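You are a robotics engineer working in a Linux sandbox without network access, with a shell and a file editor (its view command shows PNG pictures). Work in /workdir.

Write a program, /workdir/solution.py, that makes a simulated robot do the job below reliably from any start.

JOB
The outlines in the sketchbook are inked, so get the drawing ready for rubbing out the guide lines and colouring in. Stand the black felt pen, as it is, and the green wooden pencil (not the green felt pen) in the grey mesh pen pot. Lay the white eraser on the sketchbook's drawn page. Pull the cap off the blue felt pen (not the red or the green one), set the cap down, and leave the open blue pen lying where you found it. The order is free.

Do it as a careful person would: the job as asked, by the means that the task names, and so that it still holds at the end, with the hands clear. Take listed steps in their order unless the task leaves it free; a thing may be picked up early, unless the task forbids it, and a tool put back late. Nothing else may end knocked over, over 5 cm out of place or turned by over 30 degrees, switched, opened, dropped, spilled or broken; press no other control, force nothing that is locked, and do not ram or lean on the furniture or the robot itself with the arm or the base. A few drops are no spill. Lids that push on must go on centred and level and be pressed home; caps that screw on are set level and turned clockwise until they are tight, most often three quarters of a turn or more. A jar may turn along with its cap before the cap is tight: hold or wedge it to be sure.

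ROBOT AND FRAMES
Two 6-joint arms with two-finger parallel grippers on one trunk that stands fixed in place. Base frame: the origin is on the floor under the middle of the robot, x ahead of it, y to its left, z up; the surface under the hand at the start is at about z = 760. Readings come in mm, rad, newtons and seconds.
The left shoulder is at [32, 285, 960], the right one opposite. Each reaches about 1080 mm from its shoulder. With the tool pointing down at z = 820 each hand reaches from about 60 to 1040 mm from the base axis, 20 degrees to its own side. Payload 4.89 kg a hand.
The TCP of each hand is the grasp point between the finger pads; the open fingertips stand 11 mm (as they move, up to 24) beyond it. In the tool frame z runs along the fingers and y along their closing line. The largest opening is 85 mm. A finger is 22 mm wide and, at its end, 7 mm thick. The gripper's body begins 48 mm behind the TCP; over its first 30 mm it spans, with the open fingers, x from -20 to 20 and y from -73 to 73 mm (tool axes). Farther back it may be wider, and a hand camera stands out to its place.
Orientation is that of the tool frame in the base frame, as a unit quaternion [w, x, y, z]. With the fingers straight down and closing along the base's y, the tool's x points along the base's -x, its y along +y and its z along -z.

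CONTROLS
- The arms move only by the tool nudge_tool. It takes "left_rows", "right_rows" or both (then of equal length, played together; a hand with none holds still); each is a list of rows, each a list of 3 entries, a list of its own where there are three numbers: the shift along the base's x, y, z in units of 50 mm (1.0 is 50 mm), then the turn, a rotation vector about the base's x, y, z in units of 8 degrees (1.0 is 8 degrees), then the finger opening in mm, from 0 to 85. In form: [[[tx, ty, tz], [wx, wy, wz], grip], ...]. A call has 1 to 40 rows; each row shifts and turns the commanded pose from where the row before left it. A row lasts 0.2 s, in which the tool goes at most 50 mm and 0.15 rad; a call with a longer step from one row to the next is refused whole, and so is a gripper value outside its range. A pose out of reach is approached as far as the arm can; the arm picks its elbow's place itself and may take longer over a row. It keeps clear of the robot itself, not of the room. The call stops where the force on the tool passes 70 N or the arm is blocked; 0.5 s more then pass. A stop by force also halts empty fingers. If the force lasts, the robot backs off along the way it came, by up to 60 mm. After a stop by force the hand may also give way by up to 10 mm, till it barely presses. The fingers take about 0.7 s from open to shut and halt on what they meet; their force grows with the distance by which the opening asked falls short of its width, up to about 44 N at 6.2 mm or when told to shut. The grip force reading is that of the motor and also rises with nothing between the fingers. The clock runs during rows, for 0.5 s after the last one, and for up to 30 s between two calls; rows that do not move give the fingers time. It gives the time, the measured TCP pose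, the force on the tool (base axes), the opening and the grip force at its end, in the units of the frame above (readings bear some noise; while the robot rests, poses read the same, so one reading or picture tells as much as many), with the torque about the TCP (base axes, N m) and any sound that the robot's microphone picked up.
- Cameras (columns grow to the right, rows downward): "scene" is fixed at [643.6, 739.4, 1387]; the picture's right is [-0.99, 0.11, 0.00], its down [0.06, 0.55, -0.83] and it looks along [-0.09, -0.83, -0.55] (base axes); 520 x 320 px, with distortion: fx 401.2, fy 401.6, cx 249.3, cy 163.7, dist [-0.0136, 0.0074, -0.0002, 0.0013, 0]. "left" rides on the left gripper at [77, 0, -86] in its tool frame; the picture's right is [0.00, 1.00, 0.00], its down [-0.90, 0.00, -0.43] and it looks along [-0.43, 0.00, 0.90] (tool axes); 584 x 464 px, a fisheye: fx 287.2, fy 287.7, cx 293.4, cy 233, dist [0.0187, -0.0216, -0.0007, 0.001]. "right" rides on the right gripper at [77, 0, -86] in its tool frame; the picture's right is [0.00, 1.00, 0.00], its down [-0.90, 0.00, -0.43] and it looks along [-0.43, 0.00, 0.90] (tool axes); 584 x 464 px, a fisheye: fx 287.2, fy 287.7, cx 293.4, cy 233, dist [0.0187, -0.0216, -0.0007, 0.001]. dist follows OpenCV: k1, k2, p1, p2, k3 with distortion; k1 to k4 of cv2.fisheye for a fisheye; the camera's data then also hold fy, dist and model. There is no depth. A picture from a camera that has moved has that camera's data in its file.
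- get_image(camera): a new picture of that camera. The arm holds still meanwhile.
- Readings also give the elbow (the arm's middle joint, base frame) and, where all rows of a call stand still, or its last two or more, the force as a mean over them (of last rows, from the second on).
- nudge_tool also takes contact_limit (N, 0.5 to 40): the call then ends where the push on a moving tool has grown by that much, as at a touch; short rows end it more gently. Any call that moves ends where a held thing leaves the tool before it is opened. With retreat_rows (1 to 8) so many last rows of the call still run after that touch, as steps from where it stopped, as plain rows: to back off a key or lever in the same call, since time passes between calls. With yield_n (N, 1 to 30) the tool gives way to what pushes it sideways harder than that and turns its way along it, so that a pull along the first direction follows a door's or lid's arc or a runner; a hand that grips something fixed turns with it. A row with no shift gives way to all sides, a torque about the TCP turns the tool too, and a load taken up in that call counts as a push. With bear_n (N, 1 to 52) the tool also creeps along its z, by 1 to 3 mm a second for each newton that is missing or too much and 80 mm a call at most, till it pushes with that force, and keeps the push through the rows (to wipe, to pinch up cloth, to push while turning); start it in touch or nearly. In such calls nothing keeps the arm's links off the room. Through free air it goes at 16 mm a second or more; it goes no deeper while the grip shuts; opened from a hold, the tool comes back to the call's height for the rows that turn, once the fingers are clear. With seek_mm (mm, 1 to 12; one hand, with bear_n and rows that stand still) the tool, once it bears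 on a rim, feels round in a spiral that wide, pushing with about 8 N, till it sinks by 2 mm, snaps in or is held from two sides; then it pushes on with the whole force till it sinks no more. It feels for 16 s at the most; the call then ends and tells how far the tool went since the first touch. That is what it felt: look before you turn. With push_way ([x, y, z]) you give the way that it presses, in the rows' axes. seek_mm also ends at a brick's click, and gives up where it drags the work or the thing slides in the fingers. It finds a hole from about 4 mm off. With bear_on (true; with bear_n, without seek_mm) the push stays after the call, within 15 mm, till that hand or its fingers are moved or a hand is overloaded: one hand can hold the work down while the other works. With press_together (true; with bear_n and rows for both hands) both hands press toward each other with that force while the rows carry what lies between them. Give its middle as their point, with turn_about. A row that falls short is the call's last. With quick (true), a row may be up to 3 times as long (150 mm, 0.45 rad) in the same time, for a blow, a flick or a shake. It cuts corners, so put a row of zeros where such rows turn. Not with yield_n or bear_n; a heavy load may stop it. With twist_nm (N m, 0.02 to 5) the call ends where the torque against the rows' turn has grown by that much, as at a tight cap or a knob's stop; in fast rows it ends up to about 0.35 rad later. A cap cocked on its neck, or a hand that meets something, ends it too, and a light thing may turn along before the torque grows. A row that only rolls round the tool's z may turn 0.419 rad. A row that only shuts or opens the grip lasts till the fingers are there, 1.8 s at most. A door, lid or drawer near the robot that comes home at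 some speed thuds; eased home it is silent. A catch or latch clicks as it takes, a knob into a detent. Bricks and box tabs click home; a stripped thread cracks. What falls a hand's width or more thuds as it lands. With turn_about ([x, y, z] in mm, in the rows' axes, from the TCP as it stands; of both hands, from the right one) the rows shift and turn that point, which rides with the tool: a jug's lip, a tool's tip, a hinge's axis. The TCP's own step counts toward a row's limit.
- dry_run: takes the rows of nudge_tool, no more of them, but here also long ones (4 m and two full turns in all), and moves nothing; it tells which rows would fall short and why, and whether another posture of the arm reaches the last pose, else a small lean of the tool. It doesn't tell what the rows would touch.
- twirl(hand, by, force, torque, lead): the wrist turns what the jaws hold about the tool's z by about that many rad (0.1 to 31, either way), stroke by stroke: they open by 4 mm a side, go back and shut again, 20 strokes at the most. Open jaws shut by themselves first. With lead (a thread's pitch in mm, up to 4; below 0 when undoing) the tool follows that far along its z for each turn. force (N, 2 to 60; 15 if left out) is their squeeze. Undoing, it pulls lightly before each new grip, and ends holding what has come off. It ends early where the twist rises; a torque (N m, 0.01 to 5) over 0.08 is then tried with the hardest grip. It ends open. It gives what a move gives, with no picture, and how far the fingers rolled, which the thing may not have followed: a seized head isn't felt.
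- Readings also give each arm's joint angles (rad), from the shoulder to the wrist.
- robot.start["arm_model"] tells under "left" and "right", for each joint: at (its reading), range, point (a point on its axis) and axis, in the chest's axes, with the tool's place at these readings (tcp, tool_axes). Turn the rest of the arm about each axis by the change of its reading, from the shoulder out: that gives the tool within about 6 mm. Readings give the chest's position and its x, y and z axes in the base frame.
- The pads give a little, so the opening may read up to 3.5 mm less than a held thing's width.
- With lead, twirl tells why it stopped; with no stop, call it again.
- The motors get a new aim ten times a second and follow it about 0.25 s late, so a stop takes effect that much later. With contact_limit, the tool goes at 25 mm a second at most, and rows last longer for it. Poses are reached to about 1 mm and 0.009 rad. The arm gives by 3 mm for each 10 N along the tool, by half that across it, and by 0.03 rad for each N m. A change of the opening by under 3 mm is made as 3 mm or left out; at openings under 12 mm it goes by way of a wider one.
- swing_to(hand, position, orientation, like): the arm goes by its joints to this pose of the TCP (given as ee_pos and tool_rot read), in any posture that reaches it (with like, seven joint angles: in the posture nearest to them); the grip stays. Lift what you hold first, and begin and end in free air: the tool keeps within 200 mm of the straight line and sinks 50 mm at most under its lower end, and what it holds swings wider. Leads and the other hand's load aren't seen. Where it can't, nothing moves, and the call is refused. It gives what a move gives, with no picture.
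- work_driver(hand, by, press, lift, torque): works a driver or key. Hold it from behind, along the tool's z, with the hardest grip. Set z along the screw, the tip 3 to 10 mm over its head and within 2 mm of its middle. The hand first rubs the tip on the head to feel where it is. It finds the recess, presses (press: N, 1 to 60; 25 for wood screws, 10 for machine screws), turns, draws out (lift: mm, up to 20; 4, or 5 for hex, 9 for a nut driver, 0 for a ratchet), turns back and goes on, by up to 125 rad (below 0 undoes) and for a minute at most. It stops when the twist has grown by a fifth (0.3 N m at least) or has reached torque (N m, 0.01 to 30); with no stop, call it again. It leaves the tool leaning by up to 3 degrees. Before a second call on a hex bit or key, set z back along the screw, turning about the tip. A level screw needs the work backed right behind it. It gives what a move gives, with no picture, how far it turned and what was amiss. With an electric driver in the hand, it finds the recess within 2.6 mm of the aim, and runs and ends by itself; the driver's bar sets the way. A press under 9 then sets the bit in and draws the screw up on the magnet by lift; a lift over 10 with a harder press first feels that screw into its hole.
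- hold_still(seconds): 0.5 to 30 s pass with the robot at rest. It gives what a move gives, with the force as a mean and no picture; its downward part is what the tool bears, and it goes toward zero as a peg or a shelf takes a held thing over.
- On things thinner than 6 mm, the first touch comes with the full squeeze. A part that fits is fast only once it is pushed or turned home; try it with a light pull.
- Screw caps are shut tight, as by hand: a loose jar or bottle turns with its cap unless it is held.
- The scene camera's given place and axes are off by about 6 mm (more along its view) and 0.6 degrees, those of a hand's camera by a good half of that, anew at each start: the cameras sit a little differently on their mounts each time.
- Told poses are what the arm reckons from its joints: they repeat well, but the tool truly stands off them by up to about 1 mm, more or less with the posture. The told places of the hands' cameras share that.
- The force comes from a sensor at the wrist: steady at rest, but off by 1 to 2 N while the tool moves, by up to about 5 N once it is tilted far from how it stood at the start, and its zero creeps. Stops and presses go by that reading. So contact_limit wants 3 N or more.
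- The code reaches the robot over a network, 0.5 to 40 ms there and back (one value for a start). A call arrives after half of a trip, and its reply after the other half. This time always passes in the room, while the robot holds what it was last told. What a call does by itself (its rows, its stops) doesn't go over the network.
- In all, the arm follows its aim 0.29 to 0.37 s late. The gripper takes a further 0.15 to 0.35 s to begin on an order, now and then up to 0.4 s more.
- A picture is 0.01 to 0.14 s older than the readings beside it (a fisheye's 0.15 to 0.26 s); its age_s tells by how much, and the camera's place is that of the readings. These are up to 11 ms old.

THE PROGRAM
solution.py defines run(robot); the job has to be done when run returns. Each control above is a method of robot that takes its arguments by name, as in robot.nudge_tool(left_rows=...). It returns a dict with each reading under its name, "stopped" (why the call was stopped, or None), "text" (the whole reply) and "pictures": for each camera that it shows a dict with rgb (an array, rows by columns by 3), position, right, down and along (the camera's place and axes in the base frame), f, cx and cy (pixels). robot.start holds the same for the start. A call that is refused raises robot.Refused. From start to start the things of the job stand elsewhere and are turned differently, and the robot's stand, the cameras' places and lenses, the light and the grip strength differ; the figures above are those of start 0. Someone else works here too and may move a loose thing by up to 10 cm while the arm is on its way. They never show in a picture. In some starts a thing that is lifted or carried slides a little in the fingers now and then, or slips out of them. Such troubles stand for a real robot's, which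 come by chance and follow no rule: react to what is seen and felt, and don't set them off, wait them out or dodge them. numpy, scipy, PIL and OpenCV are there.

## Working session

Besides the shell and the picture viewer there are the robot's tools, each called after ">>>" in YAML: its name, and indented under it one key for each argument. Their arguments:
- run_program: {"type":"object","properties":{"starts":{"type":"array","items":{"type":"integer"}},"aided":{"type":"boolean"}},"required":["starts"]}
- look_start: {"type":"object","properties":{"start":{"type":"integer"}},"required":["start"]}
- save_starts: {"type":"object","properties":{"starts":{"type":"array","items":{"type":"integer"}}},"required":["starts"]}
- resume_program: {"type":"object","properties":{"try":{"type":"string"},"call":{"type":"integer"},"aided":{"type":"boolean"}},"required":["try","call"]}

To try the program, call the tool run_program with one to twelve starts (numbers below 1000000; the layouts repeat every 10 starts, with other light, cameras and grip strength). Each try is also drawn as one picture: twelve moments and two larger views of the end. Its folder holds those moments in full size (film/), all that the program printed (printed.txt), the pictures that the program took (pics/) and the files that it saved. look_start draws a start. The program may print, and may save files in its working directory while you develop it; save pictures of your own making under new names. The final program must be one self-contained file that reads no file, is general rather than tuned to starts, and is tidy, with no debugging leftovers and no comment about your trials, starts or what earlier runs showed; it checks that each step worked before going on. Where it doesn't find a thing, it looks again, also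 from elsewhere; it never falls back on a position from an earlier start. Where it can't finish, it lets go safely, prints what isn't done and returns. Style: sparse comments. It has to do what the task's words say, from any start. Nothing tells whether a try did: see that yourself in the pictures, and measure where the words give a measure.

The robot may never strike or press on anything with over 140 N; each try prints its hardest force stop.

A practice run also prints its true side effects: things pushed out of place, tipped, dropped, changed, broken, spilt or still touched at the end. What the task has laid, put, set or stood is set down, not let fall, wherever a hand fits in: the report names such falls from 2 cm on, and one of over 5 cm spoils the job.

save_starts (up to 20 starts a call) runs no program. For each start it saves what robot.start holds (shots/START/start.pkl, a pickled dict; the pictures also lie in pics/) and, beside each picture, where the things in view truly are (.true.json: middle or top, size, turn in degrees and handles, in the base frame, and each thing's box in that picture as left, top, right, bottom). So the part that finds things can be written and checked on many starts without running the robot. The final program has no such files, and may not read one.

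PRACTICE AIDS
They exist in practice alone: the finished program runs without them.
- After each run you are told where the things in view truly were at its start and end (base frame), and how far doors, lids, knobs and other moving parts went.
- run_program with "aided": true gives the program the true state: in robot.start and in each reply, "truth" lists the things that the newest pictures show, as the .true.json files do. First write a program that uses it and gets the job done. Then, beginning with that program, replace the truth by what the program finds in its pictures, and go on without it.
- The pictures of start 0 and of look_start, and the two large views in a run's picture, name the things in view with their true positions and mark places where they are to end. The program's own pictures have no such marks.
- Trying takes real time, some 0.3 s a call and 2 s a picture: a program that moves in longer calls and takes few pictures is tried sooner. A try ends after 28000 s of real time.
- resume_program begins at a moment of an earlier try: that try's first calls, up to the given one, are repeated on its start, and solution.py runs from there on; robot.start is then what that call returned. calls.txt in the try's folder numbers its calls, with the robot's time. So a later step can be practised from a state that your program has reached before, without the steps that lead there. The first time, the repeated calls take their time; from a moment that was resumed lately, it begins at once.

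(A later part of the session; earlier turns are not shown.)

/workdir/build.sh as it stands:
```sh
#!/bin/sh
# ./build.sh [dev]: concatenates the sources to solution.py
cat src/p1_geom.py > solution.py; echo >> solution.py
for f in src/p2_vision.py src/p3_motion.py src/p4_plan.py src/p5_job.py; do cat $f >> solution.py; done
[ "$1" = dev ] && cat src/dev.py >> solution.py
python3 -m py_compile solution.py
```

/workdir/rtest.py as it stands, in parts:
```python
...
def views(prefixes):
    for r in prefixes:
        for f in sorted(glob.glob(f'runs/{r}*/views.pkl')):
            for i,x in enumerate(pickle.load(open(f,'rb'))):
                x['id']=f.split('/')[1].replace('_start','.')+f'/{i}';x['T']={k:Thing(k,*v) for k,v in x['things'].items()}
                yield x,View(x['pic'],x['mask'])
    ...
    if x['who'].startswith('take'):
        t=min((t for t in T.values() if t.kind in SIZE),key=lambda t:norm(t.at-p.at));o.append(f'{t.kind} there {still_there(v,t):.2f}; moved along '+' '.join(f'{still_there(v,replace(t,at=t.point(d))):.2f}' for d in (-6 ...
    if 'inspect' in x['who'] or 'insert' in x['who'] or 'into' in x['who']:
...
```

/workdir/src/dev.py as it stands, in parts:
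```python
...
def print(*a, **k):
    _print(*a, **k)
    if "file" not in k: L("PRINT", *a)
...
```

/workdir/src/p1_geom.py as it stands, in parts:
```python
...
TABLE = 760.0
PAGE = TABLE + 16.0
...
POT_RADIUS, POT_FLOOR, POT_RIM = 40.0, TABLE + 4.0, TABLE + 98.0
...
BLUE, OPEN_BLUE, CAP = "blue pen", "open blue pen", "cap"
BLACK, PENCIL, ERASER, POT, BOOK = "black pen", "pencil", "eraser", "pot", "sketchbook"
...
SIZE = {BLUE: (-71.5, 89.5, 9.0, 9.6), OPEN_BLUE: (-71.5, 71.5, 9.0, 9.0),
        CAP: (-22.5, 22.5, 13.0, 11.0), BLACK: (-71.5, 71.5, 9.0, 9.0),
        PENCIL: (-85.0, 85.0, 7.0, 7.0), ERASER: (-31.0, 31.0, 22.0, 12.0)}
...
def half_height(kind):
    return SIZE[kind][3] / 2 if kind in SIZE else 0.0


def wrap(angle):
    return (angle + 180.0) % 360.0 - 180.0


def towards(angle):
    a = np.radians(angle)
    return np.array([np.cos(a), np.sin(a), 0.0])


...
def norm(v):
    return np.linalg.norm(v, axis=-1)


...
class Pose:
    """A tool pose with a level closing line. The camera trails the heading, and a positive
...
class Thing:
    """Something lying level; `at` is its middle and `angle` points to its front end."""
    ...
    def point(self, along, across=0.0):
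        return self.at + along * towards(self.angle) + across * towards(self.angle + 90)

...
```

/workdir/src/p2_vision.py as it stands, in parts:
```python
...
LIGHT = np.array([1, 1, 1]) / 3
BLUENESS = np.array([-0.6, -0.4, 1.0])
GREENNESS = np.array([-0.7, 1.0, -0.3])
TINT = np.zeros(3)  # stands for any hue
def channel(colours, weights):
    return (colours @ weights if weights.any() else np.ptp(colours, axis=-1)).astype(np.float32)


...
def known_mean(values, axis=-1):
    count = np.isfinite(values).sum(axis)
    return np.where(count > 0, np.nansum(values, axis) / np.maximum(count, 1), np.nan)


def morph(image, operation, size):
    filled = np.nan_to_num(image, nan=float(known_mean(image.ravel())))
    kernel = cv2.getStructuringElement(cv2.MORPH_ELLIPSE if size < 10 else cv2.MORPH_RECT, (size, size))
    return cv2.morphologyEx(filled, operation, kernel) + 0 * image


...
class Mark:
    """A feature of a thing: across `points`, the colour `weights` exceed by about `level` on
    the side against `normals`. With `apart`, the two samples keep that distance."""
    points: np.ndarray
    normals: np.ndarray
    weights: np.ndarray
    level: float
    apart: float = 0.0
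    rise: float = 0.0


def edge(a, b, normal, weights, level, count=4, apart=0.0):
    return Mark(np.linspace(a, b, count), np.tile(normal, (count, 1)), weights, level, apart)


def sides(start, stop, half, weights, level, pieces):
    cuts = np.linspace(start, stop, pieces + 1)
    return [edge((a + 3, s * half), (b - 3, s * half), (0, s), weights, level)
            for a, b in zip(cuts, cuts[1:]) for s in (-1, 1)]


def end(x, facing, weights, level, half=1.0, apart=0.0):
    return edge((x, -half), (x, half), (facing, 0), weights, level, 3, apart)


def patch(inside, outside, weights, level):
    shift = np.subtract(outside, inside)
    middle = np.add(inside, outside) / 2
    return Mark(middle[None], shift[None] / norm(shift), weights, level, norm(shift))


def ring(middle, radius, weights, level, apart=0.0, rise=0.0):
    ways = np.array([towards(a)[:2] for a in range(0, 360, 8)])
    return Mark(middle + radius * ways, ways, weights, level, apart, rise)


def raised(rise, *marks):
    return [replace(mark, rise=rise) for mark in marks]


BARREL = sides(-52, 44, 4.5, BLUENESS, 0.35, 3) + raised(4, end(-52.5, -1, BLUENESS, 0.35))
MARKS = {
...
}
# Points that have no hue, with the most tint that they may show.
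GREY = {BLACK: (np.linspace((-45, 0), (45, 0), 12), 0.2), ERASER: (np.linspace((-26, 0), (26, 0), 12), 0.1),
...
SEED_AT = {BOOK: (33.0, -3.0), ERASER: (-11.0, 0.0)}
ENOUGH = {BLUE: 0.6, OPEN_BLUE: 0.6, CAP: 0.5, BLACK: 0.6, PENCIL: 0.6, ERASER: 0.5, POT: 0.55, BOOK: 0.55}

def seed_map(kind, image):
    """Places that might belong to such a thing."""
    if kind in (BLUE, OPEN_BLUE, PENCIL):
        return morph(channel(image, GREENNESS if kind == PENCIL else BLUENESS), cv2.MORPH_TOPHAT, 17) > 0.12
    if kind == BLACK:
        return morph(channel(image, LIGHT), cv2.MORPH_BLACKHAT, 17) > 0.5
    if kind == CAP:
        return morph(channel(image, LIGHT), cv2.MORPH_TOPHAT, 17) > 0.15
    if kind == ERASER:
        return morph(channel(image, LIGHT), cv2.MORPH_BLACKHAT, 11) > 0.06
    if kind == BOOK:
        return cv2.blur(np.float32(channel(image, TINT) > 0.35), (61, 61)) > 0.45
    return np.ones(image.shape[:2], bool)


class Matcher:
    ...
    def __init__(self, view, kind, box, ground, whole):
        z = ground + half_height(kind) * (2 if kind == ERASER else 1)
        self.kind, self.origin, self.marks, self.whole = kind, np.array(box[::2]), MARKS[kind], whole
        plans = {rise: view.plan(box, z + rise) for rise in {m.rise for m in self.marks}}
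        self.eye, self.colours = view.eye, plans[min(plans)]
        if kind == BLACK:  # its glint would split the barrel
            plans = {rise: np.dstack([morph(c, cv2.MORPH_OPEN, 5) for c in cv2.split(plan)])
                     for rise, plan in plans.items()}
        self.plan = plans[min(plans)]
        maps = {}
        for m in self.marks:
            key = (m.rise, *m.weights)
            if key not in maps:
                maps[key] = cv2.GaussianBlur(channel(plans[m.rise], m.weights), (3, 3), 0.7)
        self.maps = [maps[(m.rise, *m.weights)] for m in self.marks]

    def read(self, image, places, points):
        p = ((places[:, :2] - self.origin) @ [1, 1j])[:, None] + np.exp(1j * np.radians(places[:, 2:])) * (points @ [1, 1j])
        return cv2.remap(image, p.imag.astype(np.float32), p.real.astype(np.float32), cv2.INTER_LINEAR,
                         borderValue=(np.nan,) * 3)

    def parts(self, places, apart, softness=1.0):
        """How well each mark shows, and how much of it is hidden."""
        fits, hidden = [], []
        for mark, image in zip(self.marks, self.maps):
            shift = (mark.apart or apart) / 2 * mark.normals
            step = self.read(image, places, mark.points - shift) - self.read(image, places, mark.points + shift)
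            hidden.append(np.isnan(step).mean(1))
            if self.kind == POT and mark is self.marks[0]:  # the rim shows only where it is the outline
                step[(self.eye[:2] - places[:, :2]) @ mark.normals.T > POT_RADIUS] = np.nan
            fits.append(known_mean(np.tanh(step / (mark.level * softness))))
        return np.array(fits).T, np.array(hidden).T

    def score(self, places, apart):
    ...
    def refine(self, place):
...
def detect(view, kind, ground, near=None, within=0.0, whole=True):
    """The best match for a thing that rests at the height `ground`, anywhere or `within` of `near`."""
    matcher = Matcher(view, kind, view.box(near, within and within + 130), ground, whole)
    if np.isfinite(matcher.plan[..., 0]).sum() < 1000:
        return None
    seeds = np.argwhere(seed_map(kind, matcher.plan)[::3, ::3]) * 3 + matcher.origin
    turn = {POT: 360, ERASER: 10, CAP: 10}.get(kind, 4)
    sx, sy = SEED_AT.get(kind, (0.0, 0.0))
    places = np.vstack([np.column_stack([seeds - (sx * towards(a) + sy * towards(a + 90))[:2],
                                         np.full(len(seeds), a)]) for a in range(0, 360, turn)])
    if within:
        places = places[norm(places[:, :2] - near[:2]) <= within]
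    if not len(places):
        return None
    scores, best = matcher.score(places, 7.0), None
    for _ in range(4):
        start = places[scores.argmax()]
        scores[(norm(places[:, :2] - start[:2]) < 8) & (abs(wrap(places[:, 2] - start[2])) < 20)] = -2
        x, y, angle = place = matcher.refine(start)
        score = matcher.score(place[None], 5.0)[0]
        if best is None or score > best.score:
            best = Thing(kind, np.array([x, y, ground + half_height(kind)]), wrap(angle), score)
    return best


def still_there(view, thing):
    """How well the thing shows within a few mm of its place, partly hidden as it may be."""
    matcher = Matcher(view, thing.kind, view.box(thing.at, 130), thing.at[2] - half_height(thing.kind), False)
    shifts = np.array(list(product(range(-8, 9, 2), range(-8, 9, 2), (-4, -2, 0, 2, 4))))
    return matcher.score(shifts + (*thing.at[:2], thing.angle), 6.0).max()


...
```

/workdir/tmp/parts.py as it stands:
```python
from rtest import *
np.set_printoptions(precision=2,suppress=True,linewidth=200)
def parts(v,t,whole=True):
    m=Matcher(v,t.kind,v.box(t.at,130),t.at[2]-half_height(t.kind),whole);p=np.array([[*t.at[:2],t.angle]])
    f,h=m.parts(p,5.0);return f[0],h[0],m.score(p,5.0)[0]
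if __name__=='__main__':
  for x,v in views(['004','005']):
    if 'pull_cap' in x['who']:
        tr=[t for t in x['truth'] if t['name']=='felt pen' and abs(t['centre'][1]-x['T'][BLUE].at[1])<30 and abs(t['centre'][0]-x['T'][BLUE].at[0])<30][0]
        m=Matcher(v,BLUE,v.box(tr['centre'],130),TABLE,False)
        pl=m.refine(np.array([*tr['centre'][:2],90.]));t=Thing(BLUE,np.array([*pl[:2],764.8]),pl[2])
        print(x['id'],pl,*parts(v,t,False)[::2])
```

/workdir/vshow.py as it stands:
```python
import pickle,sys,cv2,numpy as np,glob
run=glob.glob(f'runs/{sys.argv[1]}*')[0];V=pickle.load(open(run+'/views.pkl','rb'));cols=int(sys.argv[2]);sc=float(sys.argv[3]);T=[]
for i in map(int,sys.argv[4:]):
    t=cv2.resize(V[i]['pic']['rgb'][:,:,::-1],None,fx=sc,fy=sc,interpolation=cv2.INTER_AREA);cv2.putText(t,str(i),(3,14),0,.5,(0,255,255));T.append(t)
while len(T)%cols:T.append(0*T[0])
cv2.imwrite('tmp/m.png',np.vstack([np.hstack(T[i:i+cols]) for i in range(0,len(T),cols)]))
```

View /workdir/tmp/m.png

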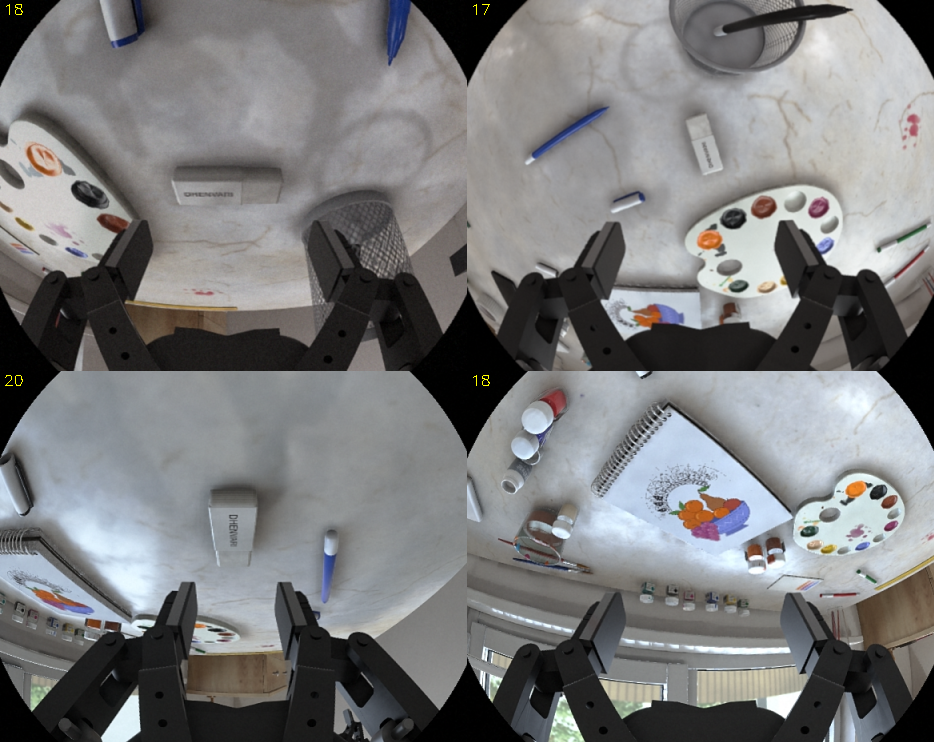

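```bash
cd /workdir; export PYTHONPATH=$PYTHONPATH:/workdir; python3 - <<'E'
import re
s=open('src/p2_vision.py').read()
s=s.replace('''    the side against `normals`. With `apart`, the two samples keep that distance."""''','''    the side against `normals`. With `apart`, the two samples keep that distance. A small
    feature is widened to `spread`; a `faint` one may show either way round in the hand's shadow."""''')
s=s.replace('''    rise: float = 0.0


def edge''','''    rise: float = 0.0
    spread: int = 1
    faint: bool = False


def edge''')
s=s.replace('''def raised(rise, *marks):
    return [replace(mark, rise=rise) for mark in marks]
''','''def having(*marks, **changes):
    return [replace(mark, **changes) for mark in marks]
''')
a=s.index('BARREL = '); b=s.index('# Points that have no hue')
s=s[:a]+'''DARK_BLUE, DARK_GREEN, PAPER = BLUENESS - LIGHT, GREENNESS - LIGHT / 4, LIGHT + 2 * BLUENESS
BARREL = sides(-52, 44, 4.5, BLUENESS, 0.35, 3) + having(end(-52.5, -1, BLUENESS, 0.35), rise=4)
MARKS = {
    BLUE: BARREL + having(end(44.5, 1, BLUENESS, 0.35, apart=9), patch((38, 0), (56, 0), BLUENESS, 0.35), rise=4)
    + having(patch((87.5, 0), (104, 0), BLUENESS, 0.25), rise=3, spread=9),
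    OPEN_BLUE: BARREL + [patch((52, 0), (52, 11), DARK_BLUE, 0.4), patch((40, 0), (87, 0), BLUENESS, 0.35)]
    + having(patch((65, 0), (65, 16), BLUENESS, 0.25), spread=5),
    BLACK: sides(-52, 50, 4.5, -LIGHT, 0.3, 3) + [patch((52, 0), (78, 0), -LIGHT, 0.3)]
    + having(end(-52.5, -1, -LIGHT, 0.4), patch((-45, 0), (-62, 0), -LIGHT, 0.6),
             *(patch((-62, 0), (-62, y), LIGHT, 0.15) for y in (-10, 10)), rise=4),
    PENCIL: sides(-85, 64, 3.5, DARK_GREEN, 0.3, 4)
    + [end(-85, -1, DARK_GREEN, 0.3), end(64, 1, DARK_GREEN, 0.3), patch((68, 0), (68, 10), -BLUENESS, 0.08)],
    ERASER: having(*sides(-30, 30, 11, LIGHT, 0.08, 2), end(-30, -1, LIGHT, 0.08, 7), end(30, 1, LIGHT, 0.08, 7),
                   faint=True)
    + [edge((-22, 3 * s), (0, 3 * s), (0, s), -LIGHT, 0.1, 8, 6) for s in (-1, 1)],
    POT: [ring(0, 40, -LIGHT, 0.1, rise=POT_RIM - TABLE - 3), ring(0, 40, -LIGHT, 0.1, rise=2),
          ring(0, 40, -LIGHT, 0.2, 40, rise=2)],
    BOOK: [edge((-85, 74 * s), (95, 74 * s), (0, s), PAPER, 0.15, 16) for s in (-1, 1)]
    + [edge((105, -65), (105, 65), (1, 0), PAPER, 0.15, 12), ring((33, -3), 44, TINT, 0.25, 40)],
}
'''+s[b:]
s=s.replace("OPEN_BLUE: 0.6, CAP: 0.5, BLACK","OPEN_BLUE: 0.8, BLACK")
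s=s.replace('''    if kind == CAP:
        return morph(channel(image, LIGHT), cv2.MORPH_TOPHAT, 17) > 0.15
''','')
s=s.replace('''        maps = {}
        for m in self.marks:
            key = (m.rise, *m.weights)
            if key not in maps:
                maps[key] = cv2.GaussianBlur(channel(plans[m.rise], m.weights), (3, 3), 0.7)
        self.maps = [maps[(m.rise, *m.weights)] for m in self.marks]
''','''        keys = [(m.rise, m.spread, tuple(m.weights)) for m in self.marks]
        maps = {}
        for rise, spread, weights in set(keys):
            image = cv2.GaussianBlur(channel(plans[rise], np.array(weights)), (3, 3), 0.7)
            maps[rise, spread, weights] = morph(image, cv2.MORPH_DILATE, spread) if spread > 1 else image
        self.maps = [maps[key] for key in keys]
''')
s=s.replace('''            fits.append(known_mean(np.tanh(step / (mark.level * softness))))
''','''            fit = known_mean(np.tanh(step / (mark.level * softness)))
            fits.append(abs(fit) if mark.faint and not self.whole else fit)
''')
s=s.replace("turn = {POT: 360, ERASER: 10, CAP: 10}","turn = {POT: 360, ERASER: 10}")
a=s.index("    scores, best = matcher.score(places, 7.0), None"); b=s.index("def still_there")
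s=s[:a]+'''    scores, fits = matcher.score(places, 7.0), []
    for _ in range(4):
        start = places[scores.argmax()]
        scores[(norm(places[:, :2] - start[:2]) < 8) & (abs(wrap(places[:, 2] - start[2])) < 20)] = -2
        fits.append(matcher.refine(start))
    if kind in SIZE:
        best = fits[matcher.score(np.array(fits), 5.0).argmax()]
        turned = best + np.outer(np.arange(-24, 25), towards(best[2])) + (0, 0, 180)
        fits.append(matcher.refine(turned[matcher.score(turned, 5.0).argmax()]))
    scores = matcher.score(np.array(fits), 5.0)
    x, y, angle = fits[scores.argmax()]
    return Thing(kind, np.array([x, y, ground + half_height(kind)]), wrap(angle), scores.max())


'''+s[b:]
open('src/p2_vision.py','w').write(s)
E
./build.sh; python3 tmp/parts.py; cat > tmp/p2.py <<'E'
from tmp.parts import *
for x,v in views(['004','005']):
    p=Pose(*x['pose']);T=x['T']
    if 'inspect' in x['who'] and BOOK in T and norm(T[BOOK].at[:2]-p.at[:2])<120 and 'lay_er' in x['who']:
        t=detect(v,BOOK,PAGE,T[BOOK].at,170);print(x['id'],*parts(v,t))
    if 'inspect' in x['who'] and ('pull_cap' in x['who'] or 'uncap' in x['who']):
        g=T.get(BLUE) or T[OPEN_BLUE]
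        print(x['id'],*[f'{k} {t.at[:2]} {t.angle} {t.score:.2f}' for k in (BLUE,OPEN_BLUE) for t in [detect(v,k,TABLE,g.at,170)]])
    if x['who'].startswith('take'):
        t=min((t for t in T.values() if t.kind in SIZE),key=lambda t:norm(t.at-p.at));print(x['id'],f'{t.kind} there {still_there(v,t):.2f}; moved along '+' '.join(f'{still_there(v,replace(t,at=t.point(d))):.2f}' for d in (-60,-25,25,60))+f' across {still_there(v,replace(t,at=t.point(0,18))):.2f} {still_there(v,replace(t,at=t.point(0,-40))):.2f}')
E
python3 tmp/p2.py | sort -k2,2 -s
```

```text
004.6/5 [621.     1.    88.75] [0.97 0.99 0.97 0.99 0.95 0.99 0.97 0.96 0.96 0.98] 0.9646596968173982
004.6/6 [622.25   2.    88.5 ] [0.96 0.99 0.98 0.98 0.95 0.94 0.96 0.9  0.93 0.69] 0.8616239329179127
005.0/5 [621.25 -47.    89.  ] [0.97 0.99 0.95 0.99 0.97 0.99 0.98 0.99 0.99 0.92] 0.9555394242207209
005.0/6 [618.75 -44.    88.25] [0.95 0.95 0.96 0.96 0.87 0.89 0.98 0.51 0.84  nan] 0.7552095118716912
005.1/5 [623.75 -49.    88.75] [0.96 0.99 0.94 0.98 0.97 0.99 0.97 0.99 0.99 0.87] 0.9361573527256648
005.1/6 [620.5  -47.    88.25] [0.99 0.98 0.97 0.98 0.84 0.83 0.98 0.99 1.   1.  ] 0.8952059318621953
005.2/5 [671.25  -3.5   88.5 ] [0.98 0.99 0.95 0.98 0.97 0.99 0.98 0.99 0.99 0.93] 0.9582105795542398
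005.2/6 [675.25  -1.    87.5 ] [0.94 0.96 0.95 0.96 0.87 0.88 0.97 0.75 0.85  nan] 0.8299320331546995
005.7/5 [720.75  55.    89.  ] [0.96 0.98 0.96 0.99 0.94 0.98 0.96 0.97 0.97 0.96] 0.9588070412476858
005.7/6 [721.25  50.75  88.5 ] [0.97 0.99 0.99 0.99 0.96 0.96 0.97 0.88 0.92 0.34] 0.7530225624640783
005.7/21 [0.1  1.   0.65 0.78] [0. 0. 0. 0.] 0.502983325243824
005.7/23 [0.12 1.   0.62 0.75] [0. 0. 0. 0.] 0.4950130456437667
005.7/18 [0.14 1.   0.72 0.89] [0. 0. 0. 0.] 0.5590325232595206
005.7/22 [0.37 1.   0.89 0.64] [0. 0. 0. 0.] 0.6146482368310293
005.0/32 [0.4  1.   0.79 0.89] [0. 0. 0. 0.] 0.681638902425766
004.6/15 [0.53 1.   0.97 0.93] [0. 0. 0. 0.] 0.7932371919353802
004.6/23 [0.61 0.98 0.83 0.92] [0. 0. 0. 0.] 0.7794922651516066
005.2/16 [0.62 1.   0.91 0.91] [0. 0. 0. 0.] 0.8146898234883944
005.2/33 [0.64 1.   0.86 0.91] [0. 0. 0. 0.] 0.8016489898165067
005.1/15 [0.67 1.   0.93 0.89] [0. 0. 0. 0.] 0.8279123072822888
005.2/30 [0.68 1.   0.88 0.91] [0. 0. 0. 0.] 0.8242035763131248
004.6/14 [0.7  1.   0.87 0.93] [0. 0. 0. 0.] 0.8297547252641784
004.6/11 [0.72 0.99 0.89 0.92] [0. 0. 0. 0.] 0.8432692137029436
005.2/27 [0.72 1.   0.88 0.91] [0. 0. 0. 0.] 0.8383022300071187
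005.0/31 [0.73 1.   0.95 0.9 ] [0. 0. 0. 0.] 0.8562259703874588
005.0/16 [0.74 1.   0.93 0.88] [0. 0. 0. 0.] 0.8489474485317867
005.0/27 [0.76 1.   0.95 0.89] [0. 0. 0. 0.] 0.8624459753433864
004.6/16 [0.98 1.   0.97 0.74] [0. 0. 0. 0.] 0.888023974498113
004.6/10 black pen there 0.68; moved along 0.02 0.29 0.33 0.13 across -0.06 0.03
004.6/33 black pen there 0.68; moved along 0.05 0.29 0.30 0.10 across 0.04 0.04
004.6/37 black pen there 0.58; moved along 0.19 0.28 0.31 0.19 across -0.14 -0.12
005.0/10 black pen there 0.96; moved along 0.11 0.28 0.47 0.35 across 0.19 -0.06
005.1/9 black pen there 0.96; moved along 0.16 0.28 0.41 0.54 across 0.12 -0.05
005.2/10 black pen there 0.91; moved along 0.20 0.42 0.25 0.06 across -0.09 0.13
005.7/10 black pen there 0.80; moved along 0.19 0.27 0.05 -0.14 across 0.20 0.03
005.7/12 black pen there 0.91; moved along 0.20 0.46 0.38 0.29 across -0.03 -0.05
004.6/5 blue pen [621.   1.] 88.75 0.96 open blue pen [621.  -19.5] 90.0 0.58
004.6/6 blue pen there 0.86; moved along 0.23 0.44 0.28 0.16 across -0.06 -0.11
004.6/7 blue pen [618.5  -4.5] -93.75 0.47 open blue pen [619.   1.] 86.75 0.97
005.0/5 blue pen [621.25 -47.  ] 89.0 0.96 open blue pen [621. -66.] 90.0 0.59
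005.0/6 blue pen there 0.83; moved along 0.21 0.42 0.32 0.22 across -0.22 -0.11
005.0/7 blue pen [620.  -53.5] -90.0 0.46 open blue pen [619.5 -47. ] 90.75 0.97
005.1/5 blue pen [623.75 -49.  ] 88.75 0.94 open blue pen [623.5 -67.5] 89.0 0.58
005.1/6 blue pen there 0.69; moved along 0.24 0.31 0.29 0.17 across -0.02 -0.09
005.2/5 blue pen [671.25  -3.5 ] 88.5 0.96 open blue pen [671.   -21.25] 88.75 0.55
005.2/6 blue pen there 0.84; moved along 0.20 0.41 0.29 0.20 across -0.04 -0.11
005.2/7 blue pen [667.5  -10.75] -90.75 0.44 open blue pen [668.  -5.] 90.0 0.97
005.7/5 blue pen [720.75  55.  ] 89.0 0.96 open blue pen [721.  33.] 90.0 0.55
005.7/6 blue pen there 0.86; moved along 0.26 0.50 0.28 0.20 across -0.06 -0.11
005.7/7 blue pen [724.5  55. ] 88.0 0.49 open blue pen [724.   54.5] 88.75 0.96
004.6/13 eraser there 0.64; moved along 0.24 0.27 0.44 0.41 across 0.60 0.23
005.0/18 eraser there 0.24; moved along 0.86 0.32 0.15 0.09 across 0.17 0.17
005.0/30 eraser there 0.93; moved along 0.19 0.47 0.26 0.20 across 0.54 0.39
005.1/17 eraser there 0.88; moved along 0.24 0.47 0.61 0.39 across 0.52 0.15
005.2/18 eraser there 0.76; moved along 0.38 0.46 0.37 0.33 across 0.94 0.19
005.2/29 eraser there 0.77; moved along 0.34 0.41 0.39 0.33 across 0.96 0.17
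005.2/32 eraser there 0.74; moved along 0.41 0.44 0.31 0.31 across 0.96 0.16
005.2/35 eraser there 0.72; moved along 0.37 0.50 0.38 0.31 across 0.94 0.21
005.7/20 eraser there 0.66; moved along 0.24 0.58 0.31 0.12 across 0.51 0.21
004.6/26 pencil there 0.74; moved along 0.19 0.22 0.35 0.27 across -0.09 -0.07
005.0/21 pencil there 0.90; moved along 0.37 0.31 0.35 0.28 across -0.07 -0.06
005.2/21 pencil there 0.86; moved along 0.24 0.17 0.38 0.30 across -0.05 -0.03
005.7/26 pencil there 0.72; moved along 0.28 0.26 0.35 0.28 across -0.06 -0.04
```

```bash
cd /workdir; export PYTHONPATH=$PYTHONPATH:/workdir; grep -h 'VIEW.*insert' runs/005_start[07]/log.txt | cut -c1-100; python3 vshow.py 005_start0 4 0.6 11 12 22 23; cp tmp/m.png tmp/a.png;  python3 vshow.py 005_start7 4 0.6 13 14 27 28; python3 -c "
import cv2,numpy as np
cv2.imwrite('tmp/m.png',np.vstack([cv2.imread('tmp/a.png'),cv2.imread('tmp/m.png')]))"
```

```text
#56 VIEW 11 l look<insert<stand [563.1,122.4,997.9] h-60.5 l-37.8
#59 VIEW 12 l insert<stand<run [624.2,206.7,881.5] h-60.0 l-38.1
#96 VIEW 22 l look<insert<stand [549.2,119.4,1022.6] h-60.0 l-37.9
#99 VIEW 23 l insert<stand<run [608.9,206.6,904.8] h-59.9 l-37.9
#69 VIEW 13 l look<insert<stand [664.7,426.8,997.8] h-60.2 l-38.2
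#72 VIEW 14 l insert<stand<run [727.0,514.0,879.2] h-59.6 l-38.1
#122 VIEW 27 l look<insert<stand [781.3,422.1,1022.2] h44.8 l-22.9
#125 VIEW 28 l insert<stand<run [729.7,486.8,908.0] h44.8 l-37.9
```

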